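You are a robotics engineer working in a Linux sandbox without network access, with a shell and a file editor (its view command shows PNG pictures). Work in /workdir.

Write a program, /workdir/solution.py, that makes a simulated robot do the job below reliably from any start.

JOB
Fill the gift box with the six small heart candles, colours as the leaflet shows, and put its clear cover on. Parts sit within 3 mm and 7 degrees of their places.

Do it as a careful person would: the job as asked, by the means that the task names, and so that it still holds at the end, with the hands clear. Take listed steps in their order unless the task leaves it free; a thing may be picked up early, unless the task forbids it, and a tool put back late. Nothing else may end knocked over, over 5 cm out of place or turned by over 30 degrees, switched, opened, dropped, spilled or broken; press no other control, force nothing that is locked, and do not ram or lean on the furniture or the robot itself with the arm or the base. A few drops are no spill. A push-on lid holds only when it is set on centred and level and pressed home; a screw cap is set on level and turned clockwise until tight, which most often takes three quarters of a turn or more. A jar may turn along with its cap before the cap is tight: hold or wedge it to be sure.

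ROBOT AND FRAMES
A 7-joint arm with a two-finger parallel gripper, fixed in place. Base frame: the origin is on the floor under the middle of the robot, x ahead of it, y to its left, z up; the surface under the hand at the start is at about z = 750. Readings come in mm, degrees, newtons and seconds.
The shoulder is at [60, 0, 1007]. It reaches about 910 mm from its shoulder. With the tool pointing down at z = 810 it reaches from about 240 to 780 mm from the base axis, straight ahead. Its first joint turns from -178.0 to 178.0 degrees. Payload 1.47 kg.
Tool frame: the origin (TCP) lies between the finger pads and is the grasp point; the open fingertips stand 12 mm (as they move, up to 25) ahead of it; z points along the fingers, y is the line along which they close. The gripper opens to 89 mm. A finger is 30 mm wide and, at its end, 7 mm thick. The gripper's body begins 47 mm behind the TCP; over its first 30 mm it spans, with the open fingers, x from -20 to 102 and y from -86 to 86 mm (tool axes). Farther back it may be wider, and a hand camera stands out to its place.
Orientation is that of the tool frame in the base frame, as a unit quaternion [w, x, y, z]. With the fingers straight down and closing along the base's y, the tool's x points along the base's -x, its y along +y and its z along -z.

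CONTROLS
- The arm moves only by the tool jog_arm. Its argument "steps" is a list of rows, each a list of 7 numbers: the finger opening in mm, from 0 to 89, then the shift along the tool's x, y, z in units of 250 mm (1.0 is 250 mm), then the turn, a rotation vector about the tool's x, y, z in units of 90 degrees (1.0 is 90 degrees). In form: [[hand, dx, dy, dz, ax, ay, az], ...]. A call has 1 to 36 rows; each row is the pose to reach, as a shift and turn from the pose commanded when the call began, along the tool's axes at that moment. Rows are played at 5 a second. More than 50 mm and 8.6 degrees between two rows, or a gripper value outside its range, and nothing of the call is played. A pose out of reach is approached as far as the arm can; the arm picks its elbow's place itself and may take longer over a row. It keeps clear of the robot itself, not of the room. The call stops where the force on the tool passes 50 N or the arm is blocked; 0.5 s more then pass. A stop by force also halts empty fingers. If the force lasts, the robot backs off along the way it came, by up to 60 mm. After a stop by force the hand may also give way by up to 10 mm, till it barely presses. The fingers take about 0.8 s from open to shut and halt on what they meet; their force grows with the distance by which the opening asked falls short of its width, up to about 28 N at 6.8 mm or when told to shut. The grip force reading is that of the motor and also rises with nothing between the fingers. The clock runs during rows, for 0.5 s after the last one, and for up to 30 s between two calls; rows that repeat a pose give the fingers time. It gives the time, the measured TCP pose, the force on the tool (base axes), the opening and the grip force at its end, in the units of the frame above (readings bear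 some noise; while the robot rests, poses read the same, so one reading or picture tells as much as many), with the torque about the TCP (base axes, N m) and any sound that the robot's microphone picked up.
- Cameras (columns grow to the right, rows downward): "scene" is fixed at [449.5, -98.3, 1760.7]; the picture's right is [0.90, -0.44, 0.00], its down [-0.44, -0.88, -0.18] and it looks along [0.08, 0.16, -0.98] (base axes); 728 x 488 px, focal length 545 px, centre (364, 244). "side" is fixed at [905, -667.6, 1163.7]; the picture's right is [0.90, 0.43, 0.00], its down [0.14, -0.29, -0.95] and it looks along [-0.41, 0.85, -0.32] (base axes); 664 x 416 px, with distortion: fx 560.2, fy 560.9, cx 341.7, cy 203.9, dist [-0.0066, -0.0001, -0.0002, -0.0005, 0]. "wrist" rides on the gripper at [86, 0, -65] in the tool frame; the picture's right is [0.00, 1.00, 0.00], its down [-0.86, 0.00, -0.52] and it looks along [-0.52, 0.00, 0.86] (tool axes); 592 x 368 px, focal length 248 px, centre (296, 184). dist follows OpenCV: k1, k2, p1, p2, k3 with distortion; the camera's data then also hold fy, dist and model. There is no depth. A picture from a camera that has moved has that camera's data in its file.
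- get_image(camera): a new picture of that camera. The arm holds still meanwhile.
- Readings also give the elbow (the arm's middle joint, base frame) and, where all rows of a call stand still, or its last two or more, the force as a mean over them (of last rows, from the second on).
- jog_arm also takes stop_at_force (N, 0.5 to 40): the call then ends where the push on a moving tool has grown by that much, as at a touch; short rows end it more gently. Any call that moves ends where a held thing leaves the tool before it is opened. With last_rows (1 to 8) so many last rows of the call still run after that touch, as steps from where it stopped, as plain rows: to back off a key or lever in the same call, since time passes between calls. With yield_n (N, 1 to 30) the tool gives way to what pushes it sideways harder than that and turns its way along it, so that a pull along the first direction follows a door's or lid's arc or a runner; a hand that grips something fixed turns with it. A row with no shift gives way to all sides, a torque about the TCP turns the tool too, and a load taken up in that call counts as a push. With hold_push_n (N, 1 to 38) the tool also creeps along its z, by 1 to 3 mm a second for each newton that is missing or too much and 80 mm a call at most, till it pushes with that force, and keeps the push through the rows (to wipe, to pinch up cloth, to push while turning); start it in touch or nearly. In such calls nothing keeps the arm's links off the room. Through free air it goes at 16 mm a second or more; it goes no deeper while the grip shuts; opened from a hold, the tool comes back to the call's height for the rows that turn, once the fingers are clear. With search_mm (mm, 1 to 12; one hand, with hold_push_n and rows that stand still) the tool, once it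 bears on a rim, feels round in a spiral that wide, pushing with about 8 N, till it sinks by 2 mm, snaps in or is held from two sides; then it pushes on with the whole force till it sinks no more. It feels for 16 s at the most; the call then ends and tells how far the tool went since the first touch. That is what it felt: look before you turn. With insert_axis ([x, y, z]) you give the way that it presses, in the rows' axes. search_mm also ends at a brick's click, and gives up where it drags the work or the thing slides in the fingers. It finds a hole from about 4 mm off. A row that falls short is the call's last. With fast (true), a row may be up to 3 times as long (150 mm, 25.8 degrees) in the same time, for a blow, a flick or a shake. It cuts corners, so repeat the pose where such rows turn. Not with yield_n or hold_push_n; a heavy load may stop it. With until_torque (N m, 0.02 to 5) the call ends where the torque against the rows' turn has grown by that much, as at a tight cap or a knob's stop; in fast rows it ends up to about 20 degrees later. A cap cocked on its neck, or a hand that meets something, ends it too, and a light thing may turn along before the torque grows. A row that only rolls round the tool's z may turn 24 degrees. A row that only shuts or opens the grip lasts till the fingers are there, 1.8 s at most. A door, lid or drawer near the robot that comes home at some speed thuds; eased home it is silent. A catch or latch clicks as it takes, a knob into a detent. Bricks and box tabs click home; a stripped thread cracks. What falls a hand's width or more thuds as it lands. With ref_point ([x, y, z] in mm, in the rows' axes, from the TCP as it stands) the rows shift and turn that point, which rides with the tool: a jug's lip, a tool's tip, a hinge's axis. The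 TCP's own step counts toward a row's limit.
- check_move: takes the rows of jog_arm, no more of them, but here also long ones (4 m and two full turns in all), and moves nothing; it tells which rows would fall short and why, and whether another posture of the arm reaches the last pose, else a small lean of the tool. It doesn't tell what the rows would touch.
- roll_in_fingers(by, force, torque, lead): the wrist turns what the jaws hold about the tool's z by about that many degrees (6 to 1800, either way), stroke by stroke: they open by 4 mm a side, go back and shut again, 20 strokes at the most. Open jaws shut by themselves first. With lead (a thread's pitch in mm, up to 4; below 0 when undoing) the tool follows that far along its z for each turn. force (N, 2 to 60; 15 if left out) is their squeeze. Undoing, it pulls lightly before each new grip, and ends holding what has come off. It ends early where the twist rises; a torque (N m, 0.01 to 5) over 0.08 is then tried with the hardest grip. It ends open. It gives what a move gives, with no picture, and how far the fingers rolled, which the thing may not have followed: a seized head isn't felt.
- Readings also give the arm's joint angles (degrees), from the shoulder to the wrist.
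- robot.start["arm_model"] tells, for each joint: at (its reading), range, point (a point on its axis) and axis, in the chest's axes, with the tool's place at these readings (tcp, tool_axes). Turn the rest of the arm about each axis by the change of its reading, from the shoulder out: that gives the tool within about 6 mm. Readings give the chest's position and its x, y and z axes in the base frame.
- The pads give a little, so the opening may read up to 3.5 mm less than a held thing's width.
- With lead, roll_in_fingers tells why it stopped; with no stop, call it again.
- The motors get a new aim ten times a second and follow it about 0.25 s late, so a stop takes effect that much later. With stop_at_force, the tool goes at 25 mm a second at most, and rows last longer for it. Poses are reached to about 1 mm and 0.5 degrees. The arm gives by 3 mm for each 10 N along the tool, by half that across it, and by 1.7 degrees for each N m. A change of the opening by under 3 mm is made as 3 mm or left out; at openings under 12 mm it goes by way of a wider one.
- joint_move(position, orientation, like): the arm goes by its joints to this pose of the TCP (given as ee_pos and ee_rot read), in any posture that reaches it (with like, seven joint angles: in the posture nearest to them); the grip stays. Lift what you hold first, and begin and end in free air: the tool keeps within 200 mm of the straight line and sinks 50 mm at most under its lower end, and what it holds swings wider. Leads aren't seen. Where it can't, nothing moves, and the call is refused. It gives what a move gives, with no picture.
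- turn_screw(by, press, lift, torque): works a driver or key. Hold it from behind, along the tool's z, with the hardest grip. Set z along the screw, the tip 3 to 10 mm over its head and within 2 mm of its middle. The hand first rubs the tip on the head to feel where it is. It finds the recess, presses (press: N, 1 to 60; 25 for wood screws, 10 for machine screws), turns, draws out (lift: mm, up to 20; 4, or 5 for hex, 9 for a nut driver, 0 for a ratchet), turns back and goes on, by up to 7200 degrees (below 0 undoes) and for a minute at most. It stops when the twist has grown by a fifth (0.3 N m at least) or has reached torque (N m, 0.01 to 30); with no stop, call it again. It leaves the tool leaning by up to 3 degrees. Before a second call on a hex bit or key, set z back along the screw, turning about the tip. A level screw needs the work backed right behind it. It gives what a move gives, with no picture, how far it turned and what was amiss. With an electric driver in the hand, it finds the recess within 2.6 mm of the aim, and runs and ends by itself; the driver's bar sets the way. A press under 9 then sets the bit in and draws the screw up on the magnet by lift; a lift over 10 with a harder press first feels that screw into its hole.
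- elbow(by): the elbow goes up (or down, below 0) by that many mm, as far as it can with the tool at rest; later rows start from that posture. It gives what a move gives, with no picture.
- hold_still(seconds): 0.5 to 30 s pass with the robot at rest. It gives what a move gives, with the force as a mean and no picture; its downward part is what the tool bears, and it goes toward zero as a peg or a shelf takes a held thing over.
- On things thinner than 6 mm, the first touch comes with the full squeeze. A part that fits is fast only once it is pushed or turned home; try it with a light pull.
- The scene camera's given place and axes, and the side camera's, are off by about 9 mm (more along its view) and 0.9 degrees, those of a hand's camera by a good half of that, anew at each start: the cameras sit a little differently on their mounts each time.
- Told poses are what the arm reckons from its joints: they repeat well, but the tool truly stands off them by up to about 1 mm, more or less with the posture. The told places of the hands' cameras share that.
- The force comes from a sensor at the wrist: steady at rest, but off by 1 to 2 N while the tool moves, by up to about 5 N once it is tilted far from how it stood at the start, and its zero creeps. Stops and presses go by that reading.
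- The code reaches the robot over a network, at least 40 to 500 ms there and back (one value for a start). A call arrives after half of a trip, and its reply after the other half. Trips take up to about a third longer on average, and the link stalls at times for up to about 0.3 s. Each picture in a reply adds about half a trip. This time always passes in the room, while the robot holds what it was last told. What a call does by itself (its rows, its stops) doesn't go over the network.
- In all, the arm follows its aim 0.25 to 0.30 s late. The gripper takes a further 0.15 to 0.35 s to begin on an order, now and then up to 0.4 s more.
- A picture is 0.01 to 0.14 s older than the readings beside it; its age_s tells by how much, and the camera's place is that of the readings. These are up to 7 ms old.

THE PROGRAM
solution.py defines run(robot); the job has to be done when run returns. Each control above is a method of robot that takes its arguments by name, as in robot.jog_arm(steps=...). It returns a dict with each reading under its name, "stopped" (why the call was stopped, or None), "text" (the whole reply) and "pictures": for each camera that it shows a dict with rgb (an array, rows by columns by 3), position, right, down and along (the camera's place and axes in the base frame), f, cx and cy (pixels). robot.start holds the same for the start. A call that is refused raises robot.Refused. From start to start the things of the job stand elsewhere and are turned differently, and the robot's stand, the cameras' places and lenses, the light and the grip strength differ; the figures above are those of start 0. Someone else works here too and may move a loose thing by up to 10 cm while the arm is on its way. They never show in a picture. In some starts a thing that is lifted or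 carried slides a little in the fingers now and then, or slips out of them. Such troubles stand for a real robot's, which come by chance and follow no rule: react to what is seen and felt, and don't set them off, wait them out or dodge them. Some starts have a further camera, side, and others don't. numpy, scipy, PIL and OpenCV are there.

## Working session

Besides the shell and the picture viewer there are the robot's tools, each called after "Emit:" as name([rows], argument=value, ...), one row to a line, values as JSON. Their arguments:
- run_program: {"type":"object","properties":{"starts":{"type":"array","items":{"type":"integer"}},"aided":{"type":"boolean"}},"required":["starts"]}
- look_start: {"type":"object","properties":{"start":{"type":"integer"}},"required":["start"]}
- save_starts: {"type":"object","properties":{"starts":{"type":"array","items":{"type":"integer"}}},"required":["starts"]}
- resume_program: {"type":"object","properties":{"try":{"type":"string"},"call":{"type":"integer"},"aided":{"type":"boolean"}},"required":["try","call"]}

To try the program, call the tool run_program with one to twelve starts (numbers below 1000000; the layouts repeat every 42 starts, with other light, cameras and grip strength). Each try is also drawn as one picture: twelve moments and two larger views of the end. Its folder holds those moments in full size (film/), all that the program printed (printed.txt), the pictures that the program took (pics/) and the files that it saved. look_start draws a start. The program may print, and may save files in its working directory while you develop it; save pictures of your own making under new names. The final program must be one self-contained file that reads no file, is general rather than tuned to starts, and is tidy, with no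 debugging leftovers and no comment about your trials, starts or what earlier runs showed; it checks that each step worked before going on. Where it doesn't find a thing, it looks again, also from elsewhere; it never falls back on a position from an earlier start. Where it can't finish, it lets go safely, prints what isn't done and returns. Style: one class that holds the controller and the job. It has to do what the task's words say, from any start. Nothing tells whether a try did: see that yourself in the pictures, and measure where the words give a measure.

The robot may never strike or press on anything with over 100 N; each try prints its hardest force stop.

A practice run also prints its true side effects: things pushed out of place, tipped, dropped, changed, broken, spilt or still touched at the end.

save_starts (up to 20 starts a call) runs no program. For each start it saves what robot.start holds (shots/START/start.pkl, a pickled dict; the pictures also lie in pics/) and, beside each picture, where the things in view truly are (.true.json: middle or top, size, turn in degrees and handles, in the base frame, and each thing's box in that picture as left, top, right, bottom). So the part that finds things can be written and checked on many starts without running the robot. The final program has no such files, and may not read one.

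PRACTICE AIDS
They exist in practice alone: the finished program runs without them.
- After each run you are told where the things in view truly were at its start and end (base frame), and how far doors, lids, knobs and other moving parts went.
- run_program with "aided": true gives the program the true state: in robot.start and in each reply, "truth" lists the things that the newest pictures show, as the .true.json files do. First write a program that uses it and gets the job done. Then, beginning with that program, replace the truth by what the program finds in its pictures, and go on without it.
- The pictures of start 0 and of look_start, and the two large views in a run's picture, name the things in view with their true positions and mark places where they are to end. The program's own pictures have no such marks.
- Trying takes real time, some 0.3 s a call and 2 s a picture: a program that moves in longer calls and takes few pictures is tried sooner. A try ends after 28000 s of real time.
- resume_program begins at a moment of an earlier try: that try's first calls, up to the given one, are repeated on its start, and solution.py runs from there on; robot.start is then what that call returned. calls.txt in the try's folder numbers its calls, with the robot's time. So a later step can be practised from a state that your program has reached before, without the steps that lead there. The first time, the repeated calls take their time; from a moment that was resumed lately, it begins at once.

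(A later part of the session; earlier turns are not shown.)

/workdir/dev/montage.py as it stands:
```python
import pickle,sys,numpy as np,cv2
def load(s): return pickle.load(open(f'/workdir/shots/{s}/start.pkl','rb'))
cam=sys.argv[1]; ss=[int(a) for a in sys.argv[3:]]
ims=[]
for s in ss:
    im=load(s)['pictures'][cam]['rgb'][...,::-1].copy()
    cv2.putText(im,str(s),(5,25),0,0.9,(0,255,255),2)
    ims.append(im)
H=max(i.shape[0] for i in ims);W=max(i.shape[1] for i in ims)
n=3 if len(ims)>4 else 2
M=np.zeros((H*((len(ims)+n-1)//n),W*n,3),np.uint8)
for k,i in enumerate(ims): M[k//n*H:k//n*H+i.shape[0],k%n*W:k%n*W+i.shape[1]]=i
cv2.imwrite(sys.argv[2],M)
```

View /workdir/dev/v/s2.png

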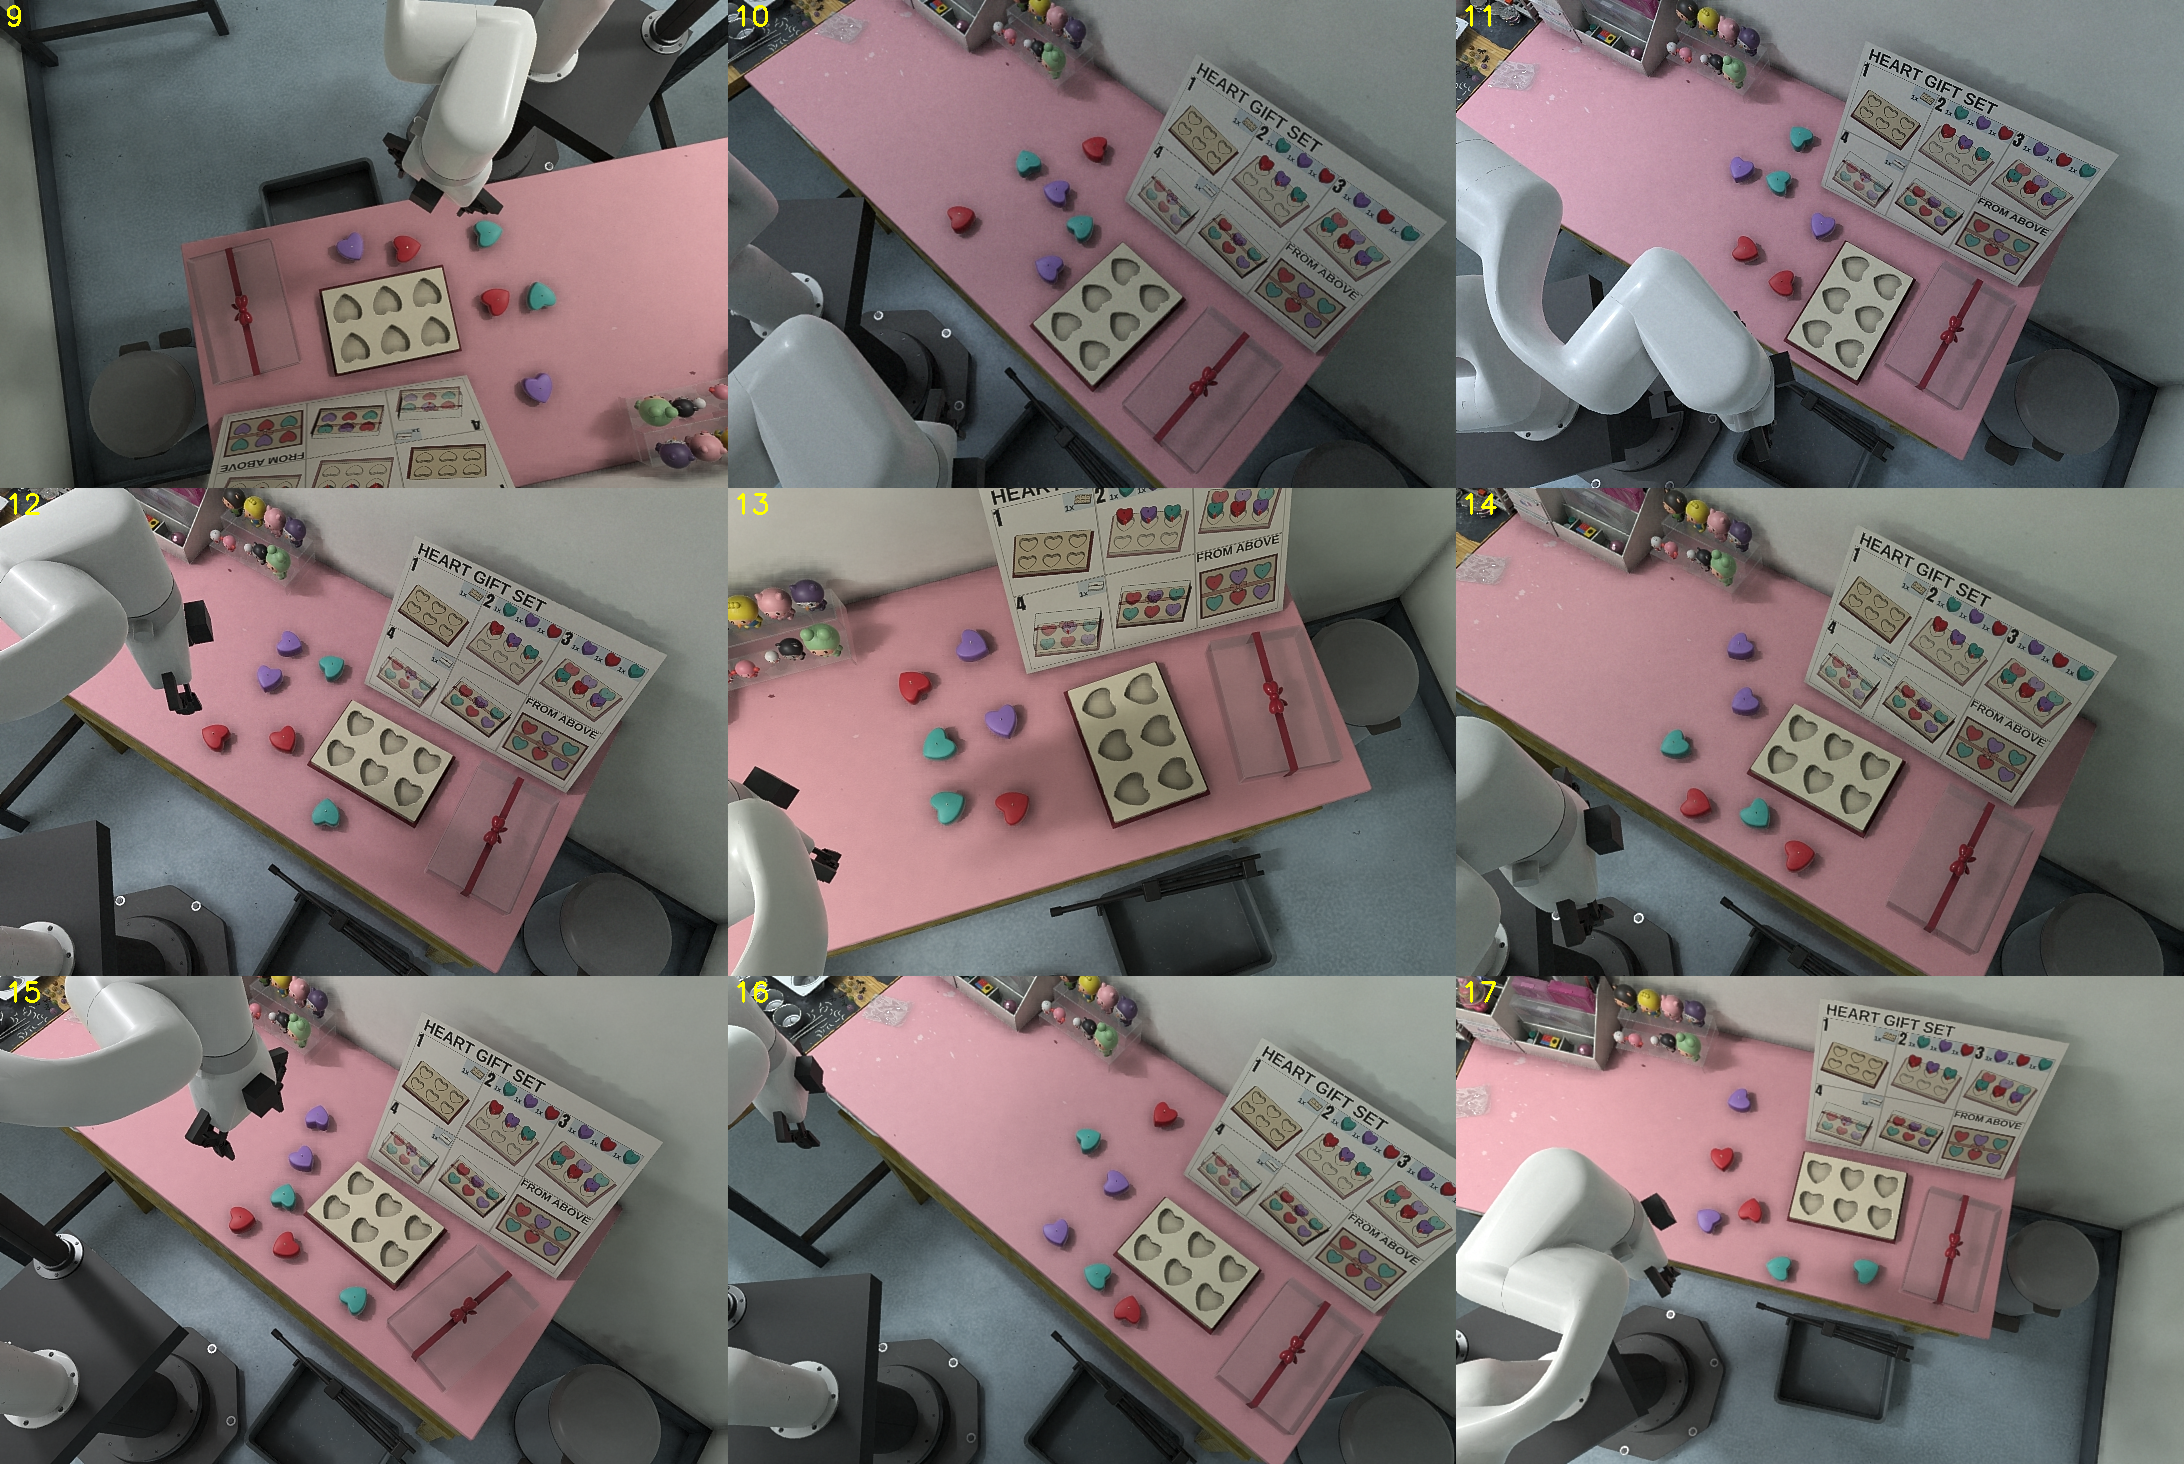

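View /workdir/dev/v/s3.png

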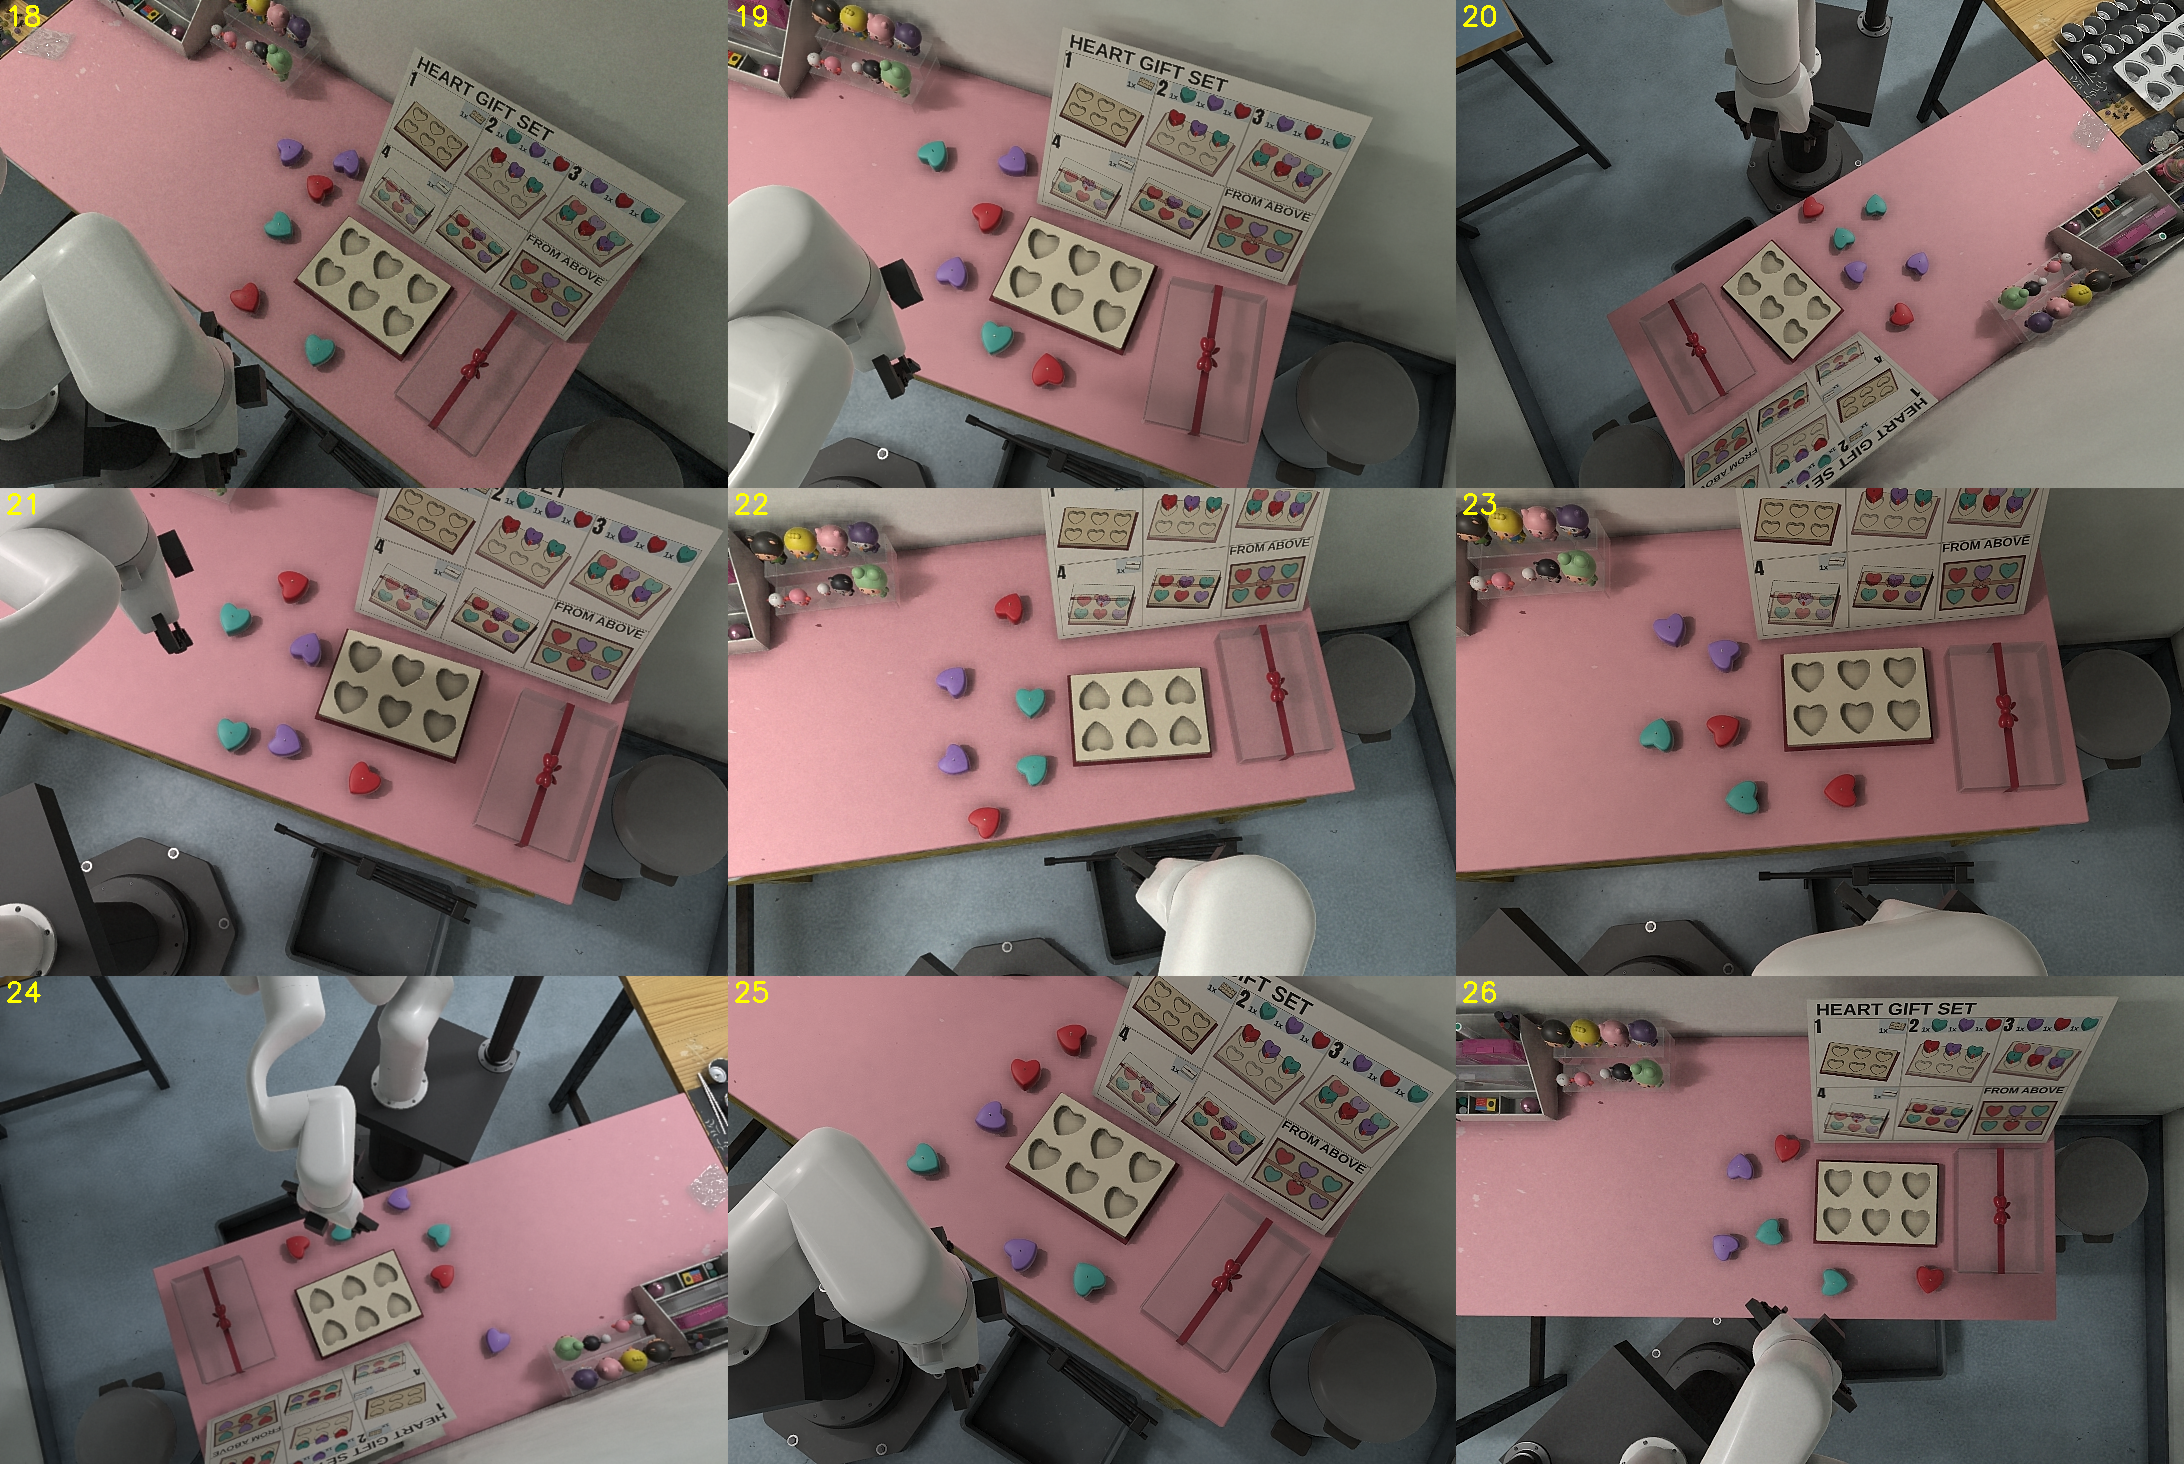

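Emit:
look_start(start=22)

```text
clock: 0.0
ee_pos: [434.7, -11.5, 1065.6]
ee_rot: [0.0, 0.0, 1.0, 0.0]
contact_force: [0.0, 0.0, 0.0]
wrist_torque: [0.0, 0.0, 0.0]
grip_width: 88.9
finger_force: 0.0
joint angles: [77.0, -45.9, -53.4, 118.4, -35.3, 92.7, -148.0]
elbow: [59.2, -193.1, 1232.9]
chest position: [-0.1, -0.1, 1007.1]
chest axes: [[1.0, 0.0004, 0.0], [-0.0004, 1.0, 0.0], [0.0, 0.0, 1.0]]
pictures: runs/003_start22/pics/000_scene.png, runs/003_start22/pics/000_wrist.png, runs/003_start22/pics/000_side.png
```

```bash
cd /workdir; python3 - <<'E'
import pickle,cv2,numpy as np
def L(s,c): return pickle.load(open(f'shots/{s}/start.pkl','rb'))['pictures'][c]['rgb'][...,::-1]
a=L(0,'side')[90:416,250:664]
cv2.imwrite('dev/v/a.png',cv2.resize(a,None,fx=3.5,fy=3.5,interpolation=cv2.INTER_CUBIC))
a=L(23,'scene')[0:340,170:640]
cv2.imwrite('dev/v/b.png',cv2.resize(a,None,fx=3.2,fy=3.2,interpolation=cv2.INTER_CUBIC))
E
python3 dev/montage.py side dev/v/s5.png 1 2 3 4 5 6 7 8 9
```

```text
(no output)
```

View /workdir/dev/v/a.png

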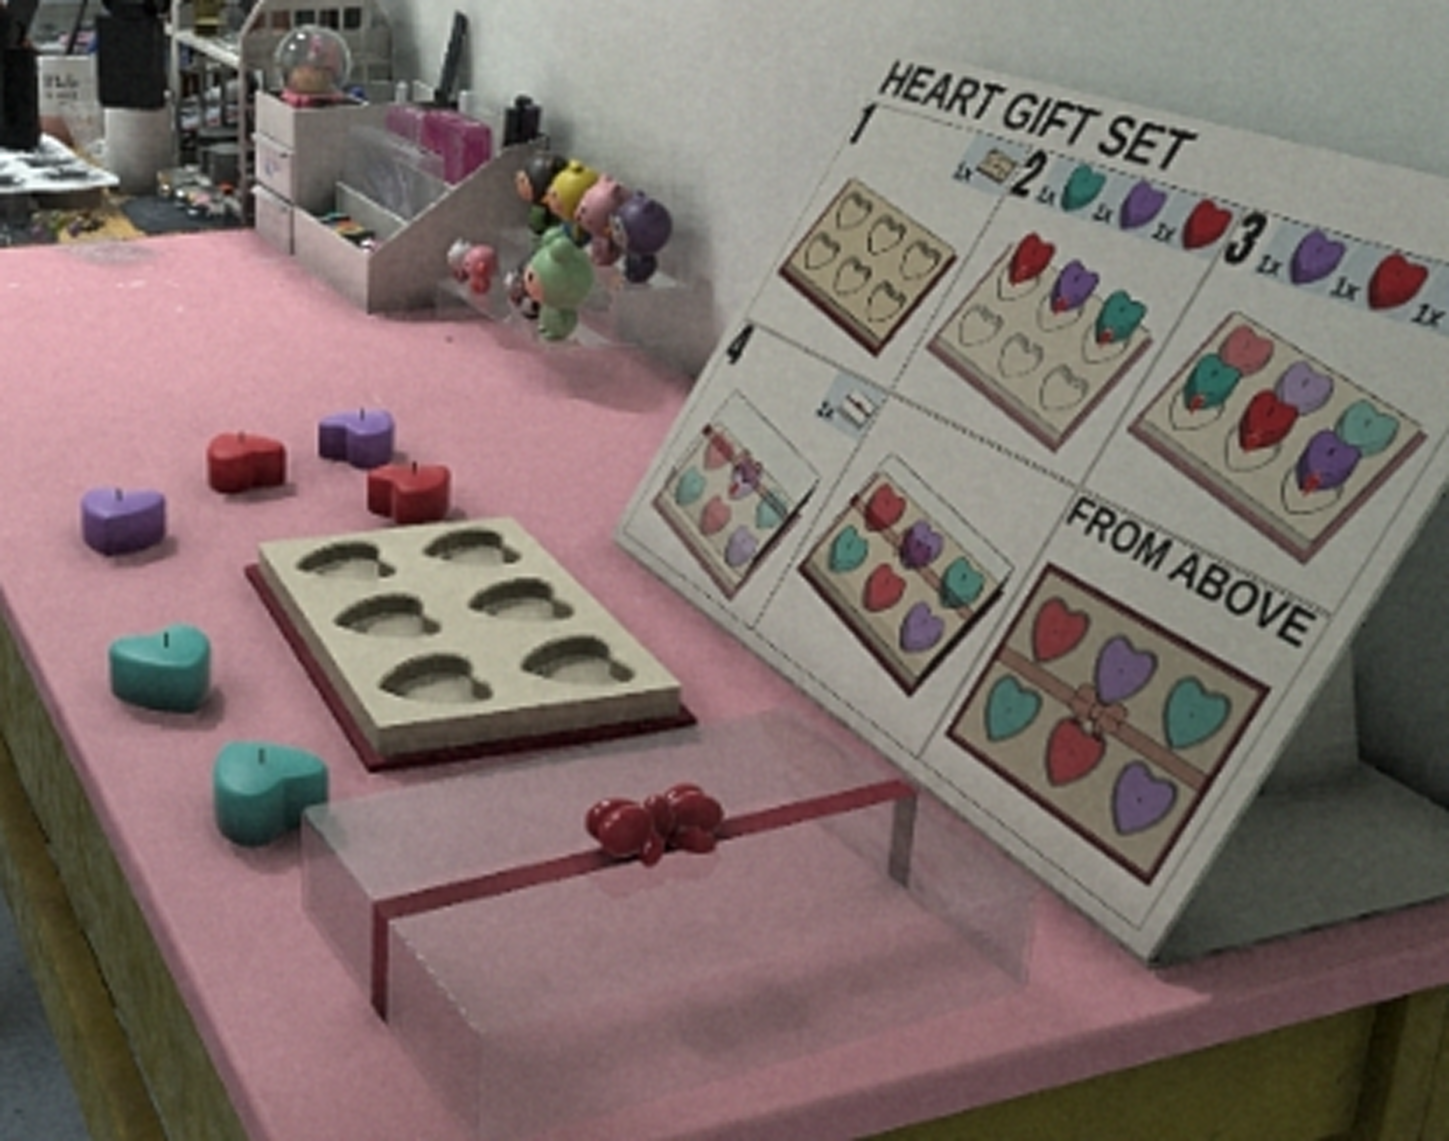

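View /workdir/dev/v/b.png

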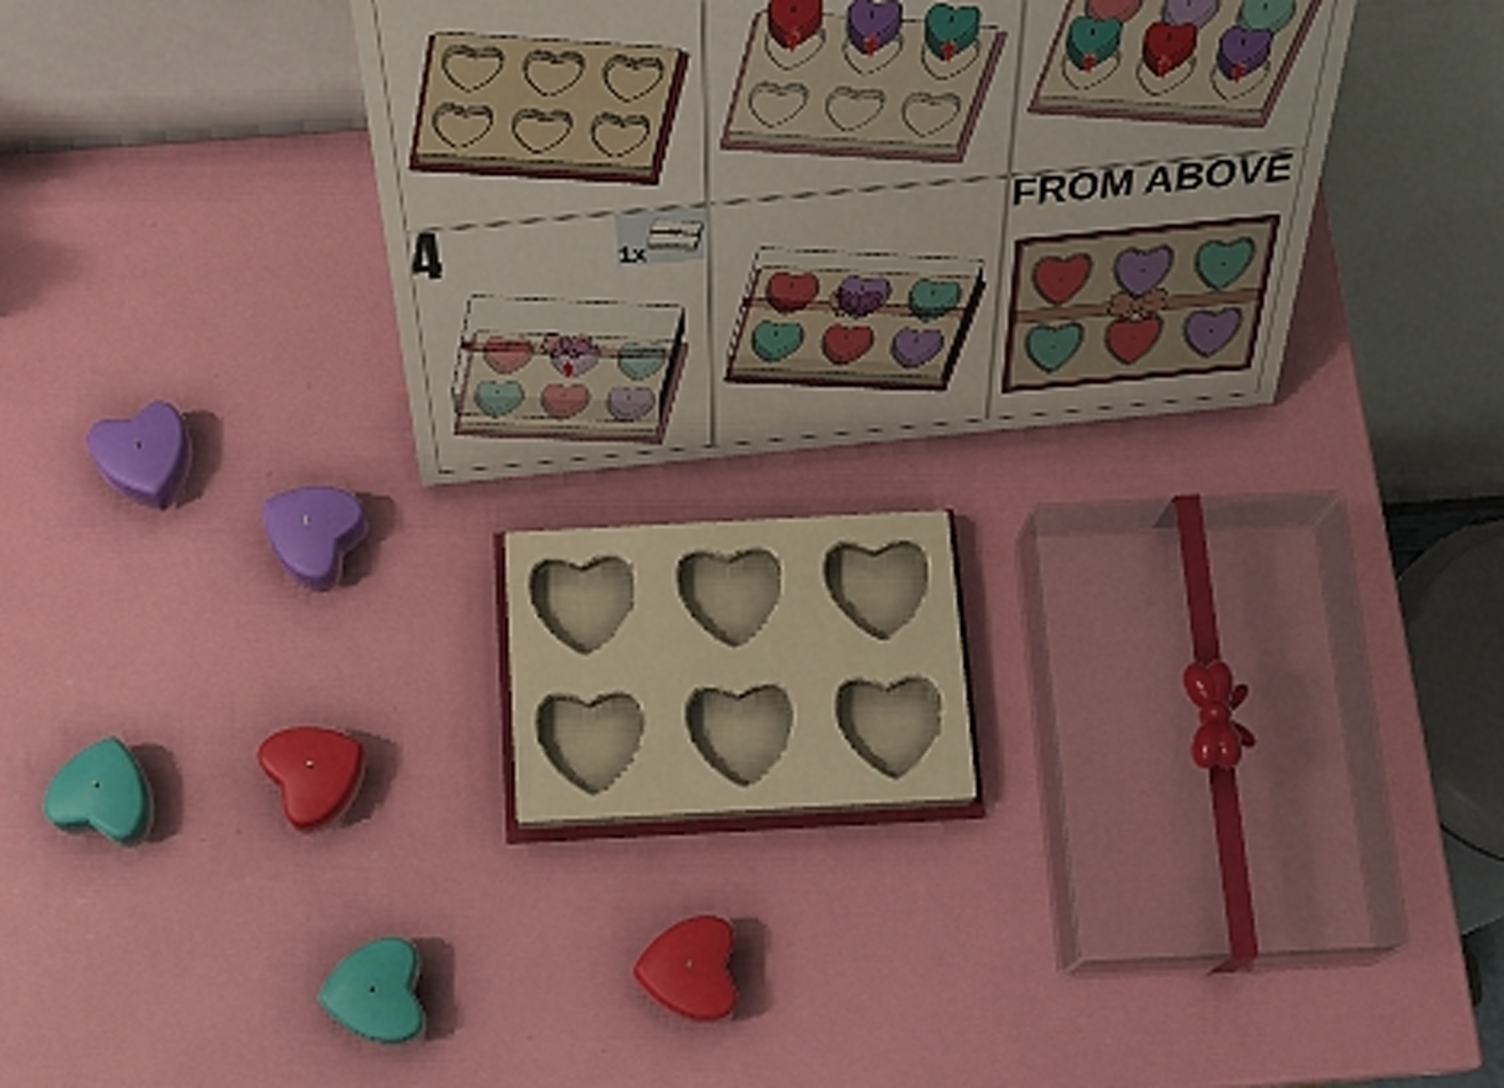

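View /workdir/runs/003_start22/pics/000_scene.png

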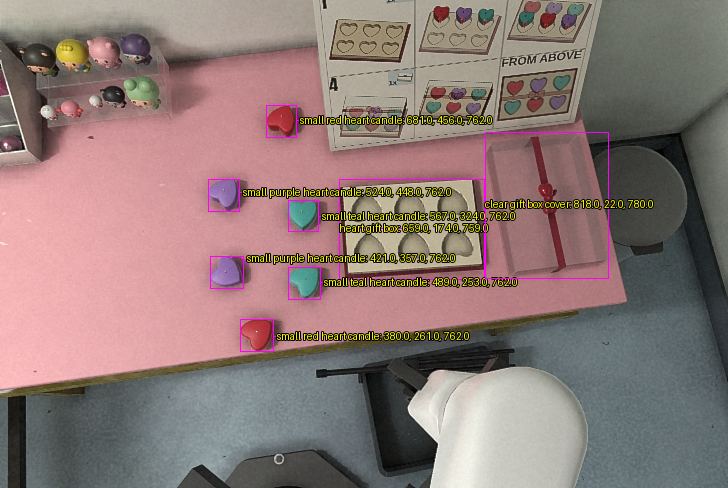

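```bash
cd /workdir; ls -R runs | head; grep -h -o '"name": "[^"]*"' shots/*/pics/*.true.json | sort | uniq -c; python3 - <<'E'
import json,glob
keys=set()
for f in glob.glob('shots/*/pics/*.true.json'):
    for t in json.load(open(f))['things']:
        keys|=set(t)
        if 'leaflet' in t['name']: print(f,t)
print(keys)
import pickle
for s in range(30):
    d=pickle.load(open(f'shots/{s}/start.pkl','rb'))
    p=d['pictures']['scene'];w=d['pictures']['wrist']
    import numpy as np
    print(s,p['position'],p['along'],'wrist off',np.round(w['position']-d['ee_pos'],1),w['along'],d['joint angles'])
E
```

```text
runs:
003_start22

runs/003_start22:
pics

runs/003_start22/pics:
000_scene.json
000_scene.png
000_side.json
      6 "name": "clear display stand"
     90 "name": "clear gift box cover"
      6 "name": "gift box leaflet"
     90 "name": "heart gift box"
      6 "name": "pink bauble"
      3 "name": "pink table drawer"
    180 "name": "small purple heart candle"
    180 "name": "small red heart candle"
    180 "name": "small teal heart candle"
      9 "name": "toy chick"
     15 "name": "toy crab"
     18 "name": "toy duck"
     21 "name": "toy frog"
      9 "name": "toy lamb"
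     18 "name": "toy mouse"
     18 "name": "toy owl"
     18 "name": "toy pig"
shots/9/pics/000_wrist.true.json {'name': 'gift box leaflet', 'centre': [860.0, 106.0, 883.0], 'size': [420.0, 193.0, 265.0], 'yaw': -47.0, 'tilt': 0, 'foot_top_z': [750.0, 1015.0], 'box': [258, 223, 505, 368]}
shots/9/pics/000_side.true.json {'name': 'gift box leaflet', 'centre': [860.0, 106.0, 883.0], 'size': [420.0, 193.0, 265.0], 'yaw': -47.0, 'tilt': 0, 'foot_top_z': [750.0, 1015.0], 'box': [400, 108, 682, 335]}
shots/9/pics/000_scene.true.json {'name': 'gift box leaflet', 'centre': [860.0, 106.0, 883.0], 'size': [420.0, 193.0, 265.0], 'yaw': -47.0, 'tilt': 0, 'foot_top_z': [750.0, 1015.0], 'box': [207, 375, 515, 488]}
shots/24/pics/000_wrist.true.json {'name': 'gift box leaflet', 'centre': [790.0, 183.0, 883.0], 'size': [420.0, 193.0, 265.0], 'yaw': -43.0, 'tilt': 0, 'foot_top_z': [750.0, 1015.0], 'box': [262, 184, 592, 368]}
shots/24/pics/000_side.true.json {'name': 'gift box leaflet', 'centre': [790.0, 183.0, 883.0], 'size': [420.0, 193.0, 265.0], 'yaw': -43.0, 'tilt': 0, 'foot_top_z': [750.0, 1015.0], 'box': [408, 84, 683, 327]}
shots/24/pics/000_scene.true.json {'name': 'gift box leaflet', 'centre': [790.0, 183.0, 883.0], 'size': [420.0, 193.0, 265.0], 'yaw': -43.0, 'tilt': 0, 'foot_top_z': [750.0, 1015.0], 'box': [205, 365, 457, 488]}
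{'tilt', 'axis', 'moves', 'now', 'handles', 'yaw', 'shut_open', 'box', 'name', 'size', 'foot_top_z', 'centre'}
0 [ 449.5  -98.3 1760.7] [ 0.0814  0.1643 -0.983 ] wrist off [-87.4   0.4  64.5] [ 5.180e-01  1.000e-04 -8.554e-01] [84.3, -42.5, -61.9, 118.7, -36.8, 85.7, -146.6]
1 [ 637.5 -171.8 1723.1] [-0.0112  0.4096 -0.9122] wrist off [-85.8   0.5  64.4] [ 5.174e-01  8.000e-04 -8.558e-01] [93.3, -34.0, -58.7, 119.0, -28.9, 81.5, -135.7]
2 [ 557.1 -169.1 1770. ] [ 0.0514  0.3112 -0.9489] wrist off [-88.   -0.6  63.2] [ 5.171e-01 -3.000e-04 -8.560e-01] [54.6, -11.5, 0.5, 117.6, 0.1, 74.0, -124.9]
3 [ 625.8 -236.3 1720.7] [-0.1136  0.4264 -0.8974] wrist off [-86.9   0.5  64.6] [ 5.173e-01 -4.000e-04 -8.558e-01] [-43.7, -16.4, 22.6, 125.1, 6.7, 70.2, 155.9]
4 [ 567.2  -35.3 1744.7] [ 0.0271  0.185  -0.9824] wrist off [-85.9  -0.6  64.3] [ 5.173e-01  3.000e-04 -8.558e-01] [35.0, 1.1, 2.5, 104.7, -0.1, 74.1, -142.5]
5 [ 478.9  -56.7 1790.1] [ 0.1105  0.1749 -0.9784] wrist off [-85.5   0.4  64.5] [ 0.519  -0.0013 -0.8549] [59.5, -17.4, 1.5, 122.7, 0.4, 74.7, -119.2]
6 [ 685.3 -259.9 1738.3] [ 0.0188  0.3351 -0.942 ] wrist off [-86.7  -1.2  64.8] [ 0.5155  0.002  -0.8568] [-101.3, -43.1, 60.7, 116.1, 36.6, 88.8, 130.1]
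7 [ 221.1 -159.  2078.4] [ 0.2844  0.2339 -0.9297] wrist off [-87.2  -0.1  64.4] [ 0.5175  0.0009 -0.8556] [58.5, -15.5, 0.2, 116.4, 0.0, 79.1, -121.3]
8 [ 441.1 -338.  2027.8] [ 0.1514  0.3152 -0.9369] wrist off [-86.7  -1.1  64.6] [ 5.173e-01  8.000e-04 -8.558e-01] [66.9, -37.4, -36.9, 130.9, -21.7, 81.3, -140.5]
9 [ 682.3    5.9 1757.8] [-0.1182 -0.0806 -0.9897] wrist off [-85.3   0.   64.4] [ 5.166e-01 -4.000e-04 -8.562e-01] [78.6, -42.7, -64.2, 123.5, -38.2, 80.8, -150.9]
10 [ 598.7 -320.5 1679.9] [ 0.0108  0.4047 -0.9144] wrist off [-86.7  -0.7  64.5] [ 0.5166  0.001  -0.8562] [-38.2, 0.4, -1.3, 104.0, 0.0, 75.6, 140.4]
11 [ 524.6 -167.9 1697.1] [ 0.0875  0.3279 -0.9406] wrist off [-86.7  -1.   64.6] [ 0.516   0.0053 -0.8565] [-99.3, -47.4, 63.9, 122.1, 41.7, 85.4, 130.5]
12 [ 556.3 -128.4 1730.6] [ 0.0832  0.3714 -0.9247] wrist off [-85.7  -0.5  64.5] [ 5.164e-01  3.000e-04 -8.564e-01] [37.1, -6.9, 0.0, 105.4, 0.0, 81.5, -143.0]
13 [ 359.7   59.8 1727.9] [ 0.2553  0.1389 -0.9568] wrist off [-86.9   0.4  64.6] [ 5.180e-01 -7.000e-04 -8.554e-01] [58.6, -6.7, 0.9, 116.6, 0.1, 70.1, -120.5]
14 [ 547.2 -232.6 1725.7] [ 0.1112  0.4221 -0.8997] wrist off [-85.5   0.3  64.5] [ 0.5172 -0.0009 -0.8559] [73.7, -61.3, -40.9, 124.2, -36.7, 106.1, -140.5]
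15 [ 555.5  232.4 1705.2] [-0.2504  0.3382 -0.9072] wrist off [-85.7   0.5  64.8] [ 0.5175 -0.0014 -0.8557] [74.6, 1.0, 1.4, 98.4, 0.0, 80.6, -104.0]
16 [ 564.9 -121.5 1785. ] [ 0.0272  0.3528 -0.9353] wrist off [-86.1  -0.8  65.1] [ 0.5134 -0.0019 -0.8582] [76.2, -13.2, 0.4, 125.1, 0.3, 68.3, -103.4]
17 [ 512.6 -201.1 1768.9] [ 0.134   0.2119 -0.9681] wrist off [-85.5  -0.3  64.4] [ 5.177e-01  4.000e-04 -8.555e-01] [75.3, -48.3, -44.5, 124.7, -31.6, 93.4, -140.0]
18 [ 584.6 -194.8 1684.2] [ 0.0494  0.3842 -0.9219] wrist off [-85.    0.8  63.1] [ 0.5175  0.0021 -0.8557] [-99.6, -43.6, 60.4, 115.5, 36.9, 89.8, 132.1]
19 [ 578.6 -132.5 1723.6] [ 0.153   0.3134 -0.9372] wrist off [-86.3   1.4  64.5] [ 0.518  -0.0055 -0.8554] [93.1, -39.2, -59.2, 115.1, -33.0, 88.1, -137.7]
20 [ 794.7  214.4 1717.6] [-0.2602 -0.0573 -0.9638] wrist off [-85.9   0.9  64.3] [ 0.5172 -0.0012 -0.8559] [91.2, -37.3, -57.5, 110.4, -30.8, 91.6, -141.0]
21 [ 547.4 -136.7 1733.5] [ 0.1084  0.2293 -0.9673] wrist off [-86.    1.   64.5] [ 5.177e-01 -4.000e-04 -8.555e-01] [23.5, 1.5, 9.2, 110.8, -0.3, 67.8, -147.2]
22 [ 384.7   78.3 1723.4] [ 0.1932  0.1477 -0.97  ] wrist off [-87.1   0.3  64.7] [ 0.5163  0.001  -0.8564] [77.0, -45.9, -53.4, 118.4, -35.3, 92.7, -148.0]
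23 [ 458.  -122.8 1722.6] [ 0.1919  0.1615 -0.968 ] wrist off [-87.1   0.2  64.4] [ 5.191e-01  5.000e-04 -8.547e-01] [-25.9, -0.7, -1.0, 99.5, 0.0, 81.1, 153.1]
24 [ 727.1  221.6 2105.8] [-0.2412 -0.1145 -0.9637] wrist off [-86.   -0.5  64.6] [ 5.165e-01 -5.000e-04 -8.563e-01] [86.9, -41.3, -63.5, 122.5, -36.7, 81.1, -142.9]
25 [ 565.9 -225.4 1724.4] [ 0.0578  0.2953 -0.9537] wrist off [-84.2  -0.5  62.3] [ 5.156e-01  2.000e-04 -8.568e-01] [-100.4, -43.6, 61.2, 117.4, 37.2, 87.8, 130.7]
26 [ 590.7   51.6 1746.9] [-0.0066  0.0416 -0.9991] wrist off [-87.1  -0.7  64.1] [ 5.206e-01  2.000e-04 -8.538e-01] [83.7, -41.3, -61.3, 115.0, -35.5, 88.1, -149.1]
27 [ 463.2 -112.3 1732.5] [ 0.1801  0.2255 -0.9575] wrist off [-85.9  -0.9  64.4] [ 5.167e-01  1.000e-04 -8.562e-01] [30.8, -2.7, 0.2, 109.4, 0.0, 73.2, -149.1]
28 [ 651.5 -275.1 1725.7] [-0.0912  0.4372 -0.8948] wrist off [-85.8   0.6  64.6] [ 0.5178 -0.0011 -0.8555] [71.6, -49.8, -39.2, 123.4, -29.3, 98.0, -140.7]
29 [ 694.    79.4 1759.4] [-0.1301  0.1059 -0.9858] wrist off [-85.4   0.1  64.7] [ 0.518   0.0035 -0.8554] [72.6, -30.6, -39.8, 123.7, -19.2, 81.0, -140.0]
```

View /workdir/dev/v/s5.png

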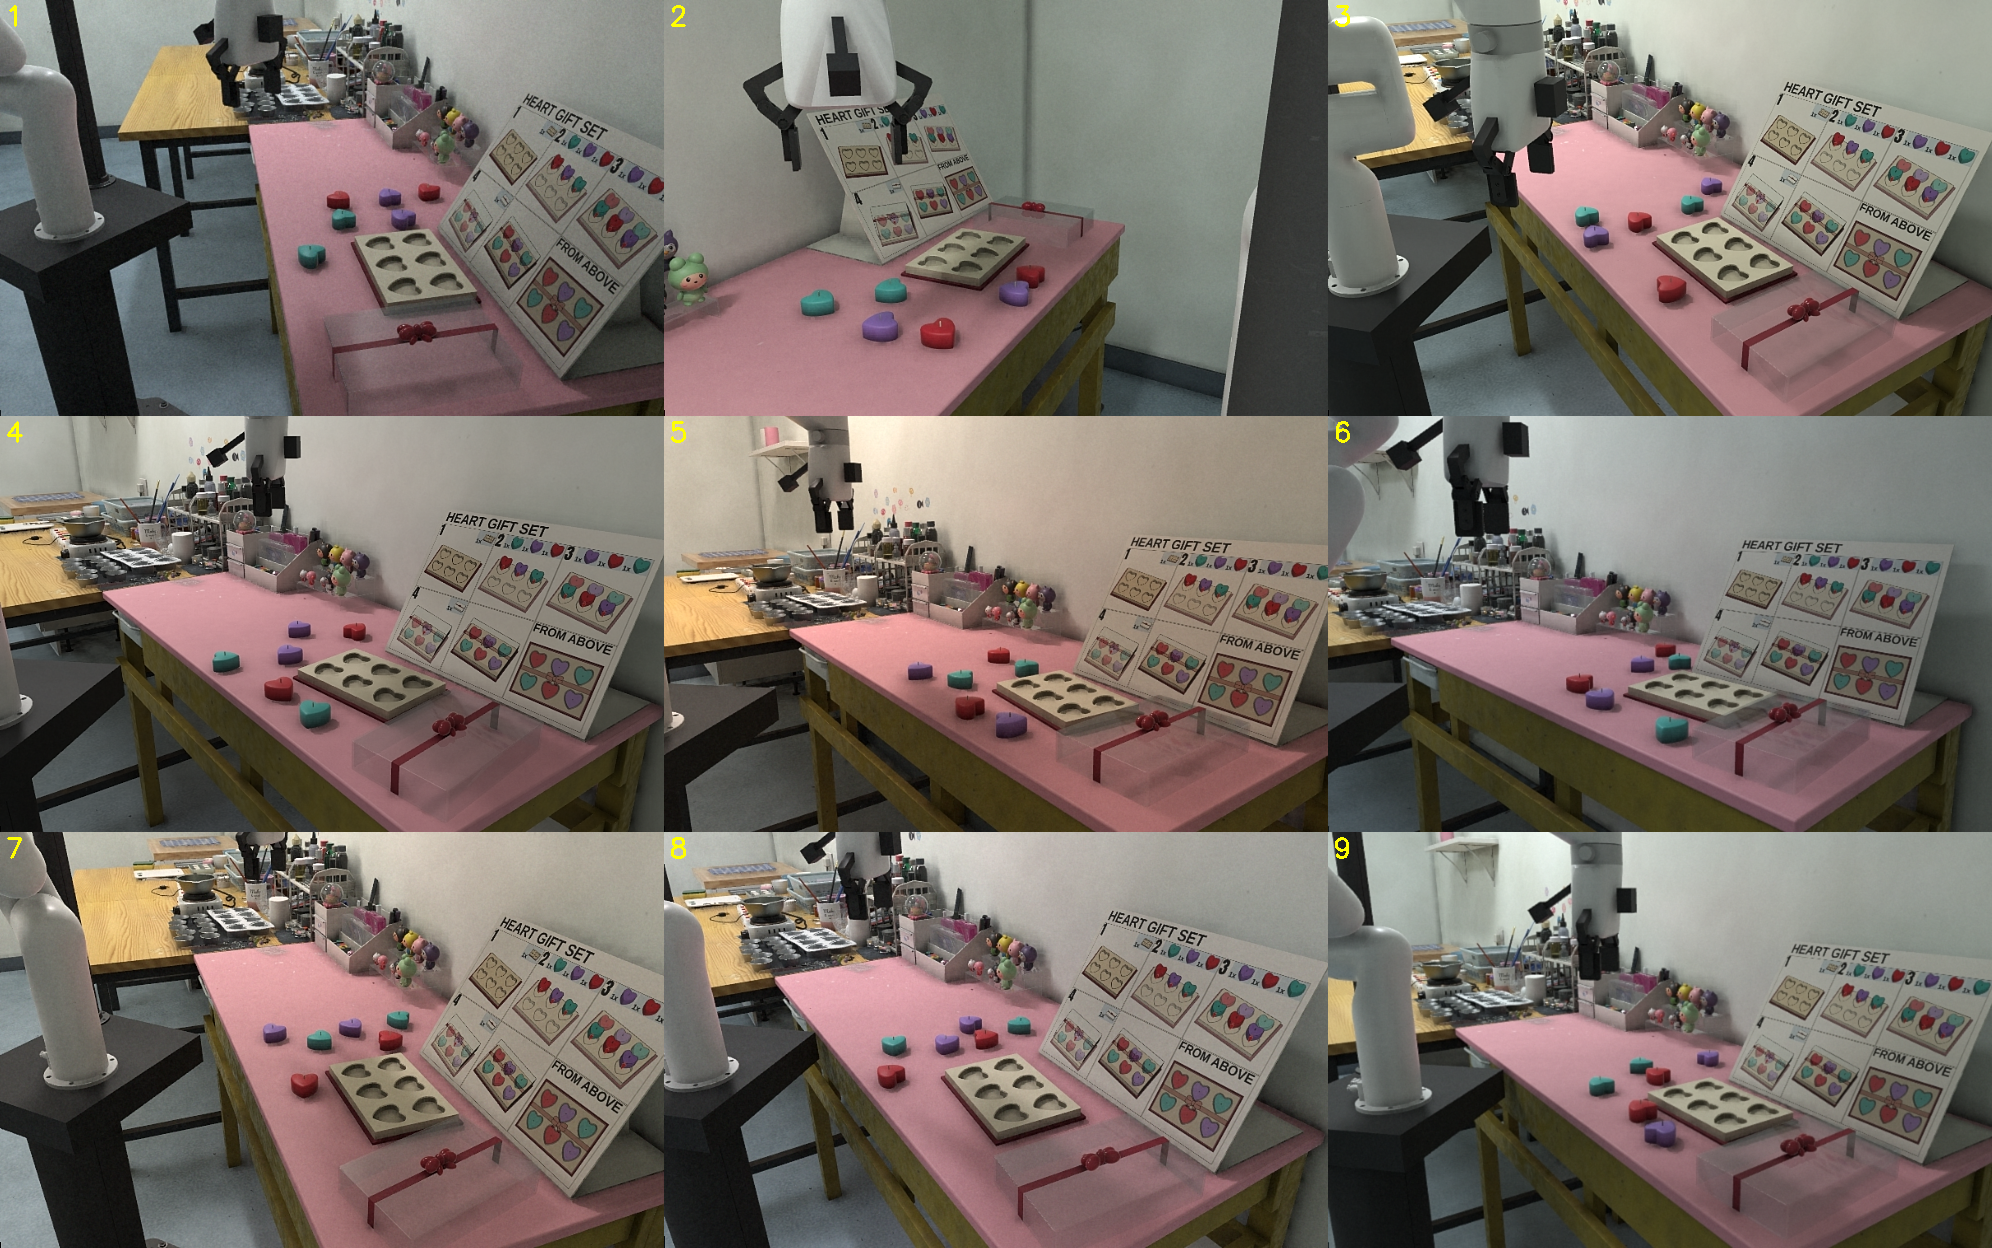

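```bash
cd /workdir; cat > dev/probe_base.py <<'E'
import numpy as np, pickle, time
from scipy.spatial.transform import Rotation as Rot

def quat2R(q): return Rot.from_quat([q[1],q[2],q[3],q[0]]).as_matrix()
def R2quat(R):
    q=Rot.from_matrix(R).as_quat(); return [float(q[3]),float(q[0]),float(q[1]),float(q[2])]
def toolR(yaw,tilt=0):
    """tool x heads along yaw; tilt>0 leans fingers toward tool x"""
    c,s=np.cos(np.radians(yaw)),np.sin(np.radians(yaw))
    R=np.array([[c,s,0],[s,-c,0],[0,0,-1.]]).T
    return R@Rot.from_euler('y',tilt,degrees=True).as_matrix()
class P:
    def __init__(s,robot):
        s.r=robot; s.last=robot.start; s.log=[('start',robot.start)]; s.hand=89
    def pose(s): return np.array(s.last['ee_pos']),quat2R(s.last['ee_rot'])
    def rec(s,name,r):
        s.last=r; s.log.append((name,r)); return r
    def rows(s,p,R,hand,step=45,ang=8):
        p0,R0=s.pose()
        d=R0.T@(np.array(p,float)-p0); w=Rot.from_matrix(R0.T@R).as_rotvec(degrees=True)
        n=int(max(1,np.ceil(np.linalg.norm(d)/step),np.ceil(np.linalg.norm(w)/ang)))
        return [[hand,*(d*k/n/250),*(w*k/n/90)] for k in range(1,n+1)]
    def go(s,p,R,hand=None,step=45,name='go',hold=1,**kw):
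        if hand is not None: s.hand=hand
        rows=s.rows(p,R,s.hand,step)
        rows+= [rows[-1]]*hold
        rows=[[float(x) for x in r] for r in rows]
        t=time.time()
        r=s.rec(name,s.r.jog_arm(steps=rows[:36],**kw))
        print(name,len(rows),'t',round(time.time()-t,1),'clock',r['clock'],'err',np.round(np.array(r['ee_pos'])-p,1),np.round(Rot.from_matrix(R.T@quat2R(r['ee_rot'])).as_rotvec(degrees=True),2),r['stopped'],'F',r['contact_force'],'w',r['grip_width'],r['finger_force'],r['joint angles'],list(r['pictures']))
        return r
    def jm(s,p,R,like=None,name='jm'):
        kw={} if like is None else {'like':like}
        t=time.time()
        r=s.rec(name,s.r.joint_move(position=[float(x) for x in p],orientation=R2quat(R),**kw))
        print(name,'t',round(time.time()-t,1),'clock',r['clock'],'err',np.round(np.array(r['ee_pos'])-p,1),r['stopped'],r['joint angles'],list(r['pictures']))
        return r
    def pic(s,cam,name=None):
        t=time.time()
        r=s.r.get_image(camera=cam); s.log.append((name or cam,r)); print('pic',cam,name,round(time.time()-t,1),r.get('clock')); return r
    def save(s): pickle.dump(s.log,open('log.pkl','wb'))
    def thing(s,n,k=0):
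        return [t for t in s.r.start['truth'] if n in t['name']][k]
E
cp dev/probe_base.py solution.py; cat >> solution.py <<'E'
def run(robot):
    s=P(robot)
    try:
        print(robot.start['truth'])
        r=s.go([480,-100,1000],toolR(180-20))
        print(r['text']); print(r.keys())
        r=s.pic('wrist'); print(r['text']); print(r.keys())
        r=robot.check_move(steps=s.rows([850,-100,850],toolR(160),89,1000,1000)); print(r['text']); print(r.keys())
        r=s.jm([520,50,900],toolR(0),like=[0,0,0,100,0,80,0]); print(r['text'])
        s.pic('wrist'); s.pic('scene'); s.pic('side')
    finally:
        s.save()
E
```

```text
(no output)
```

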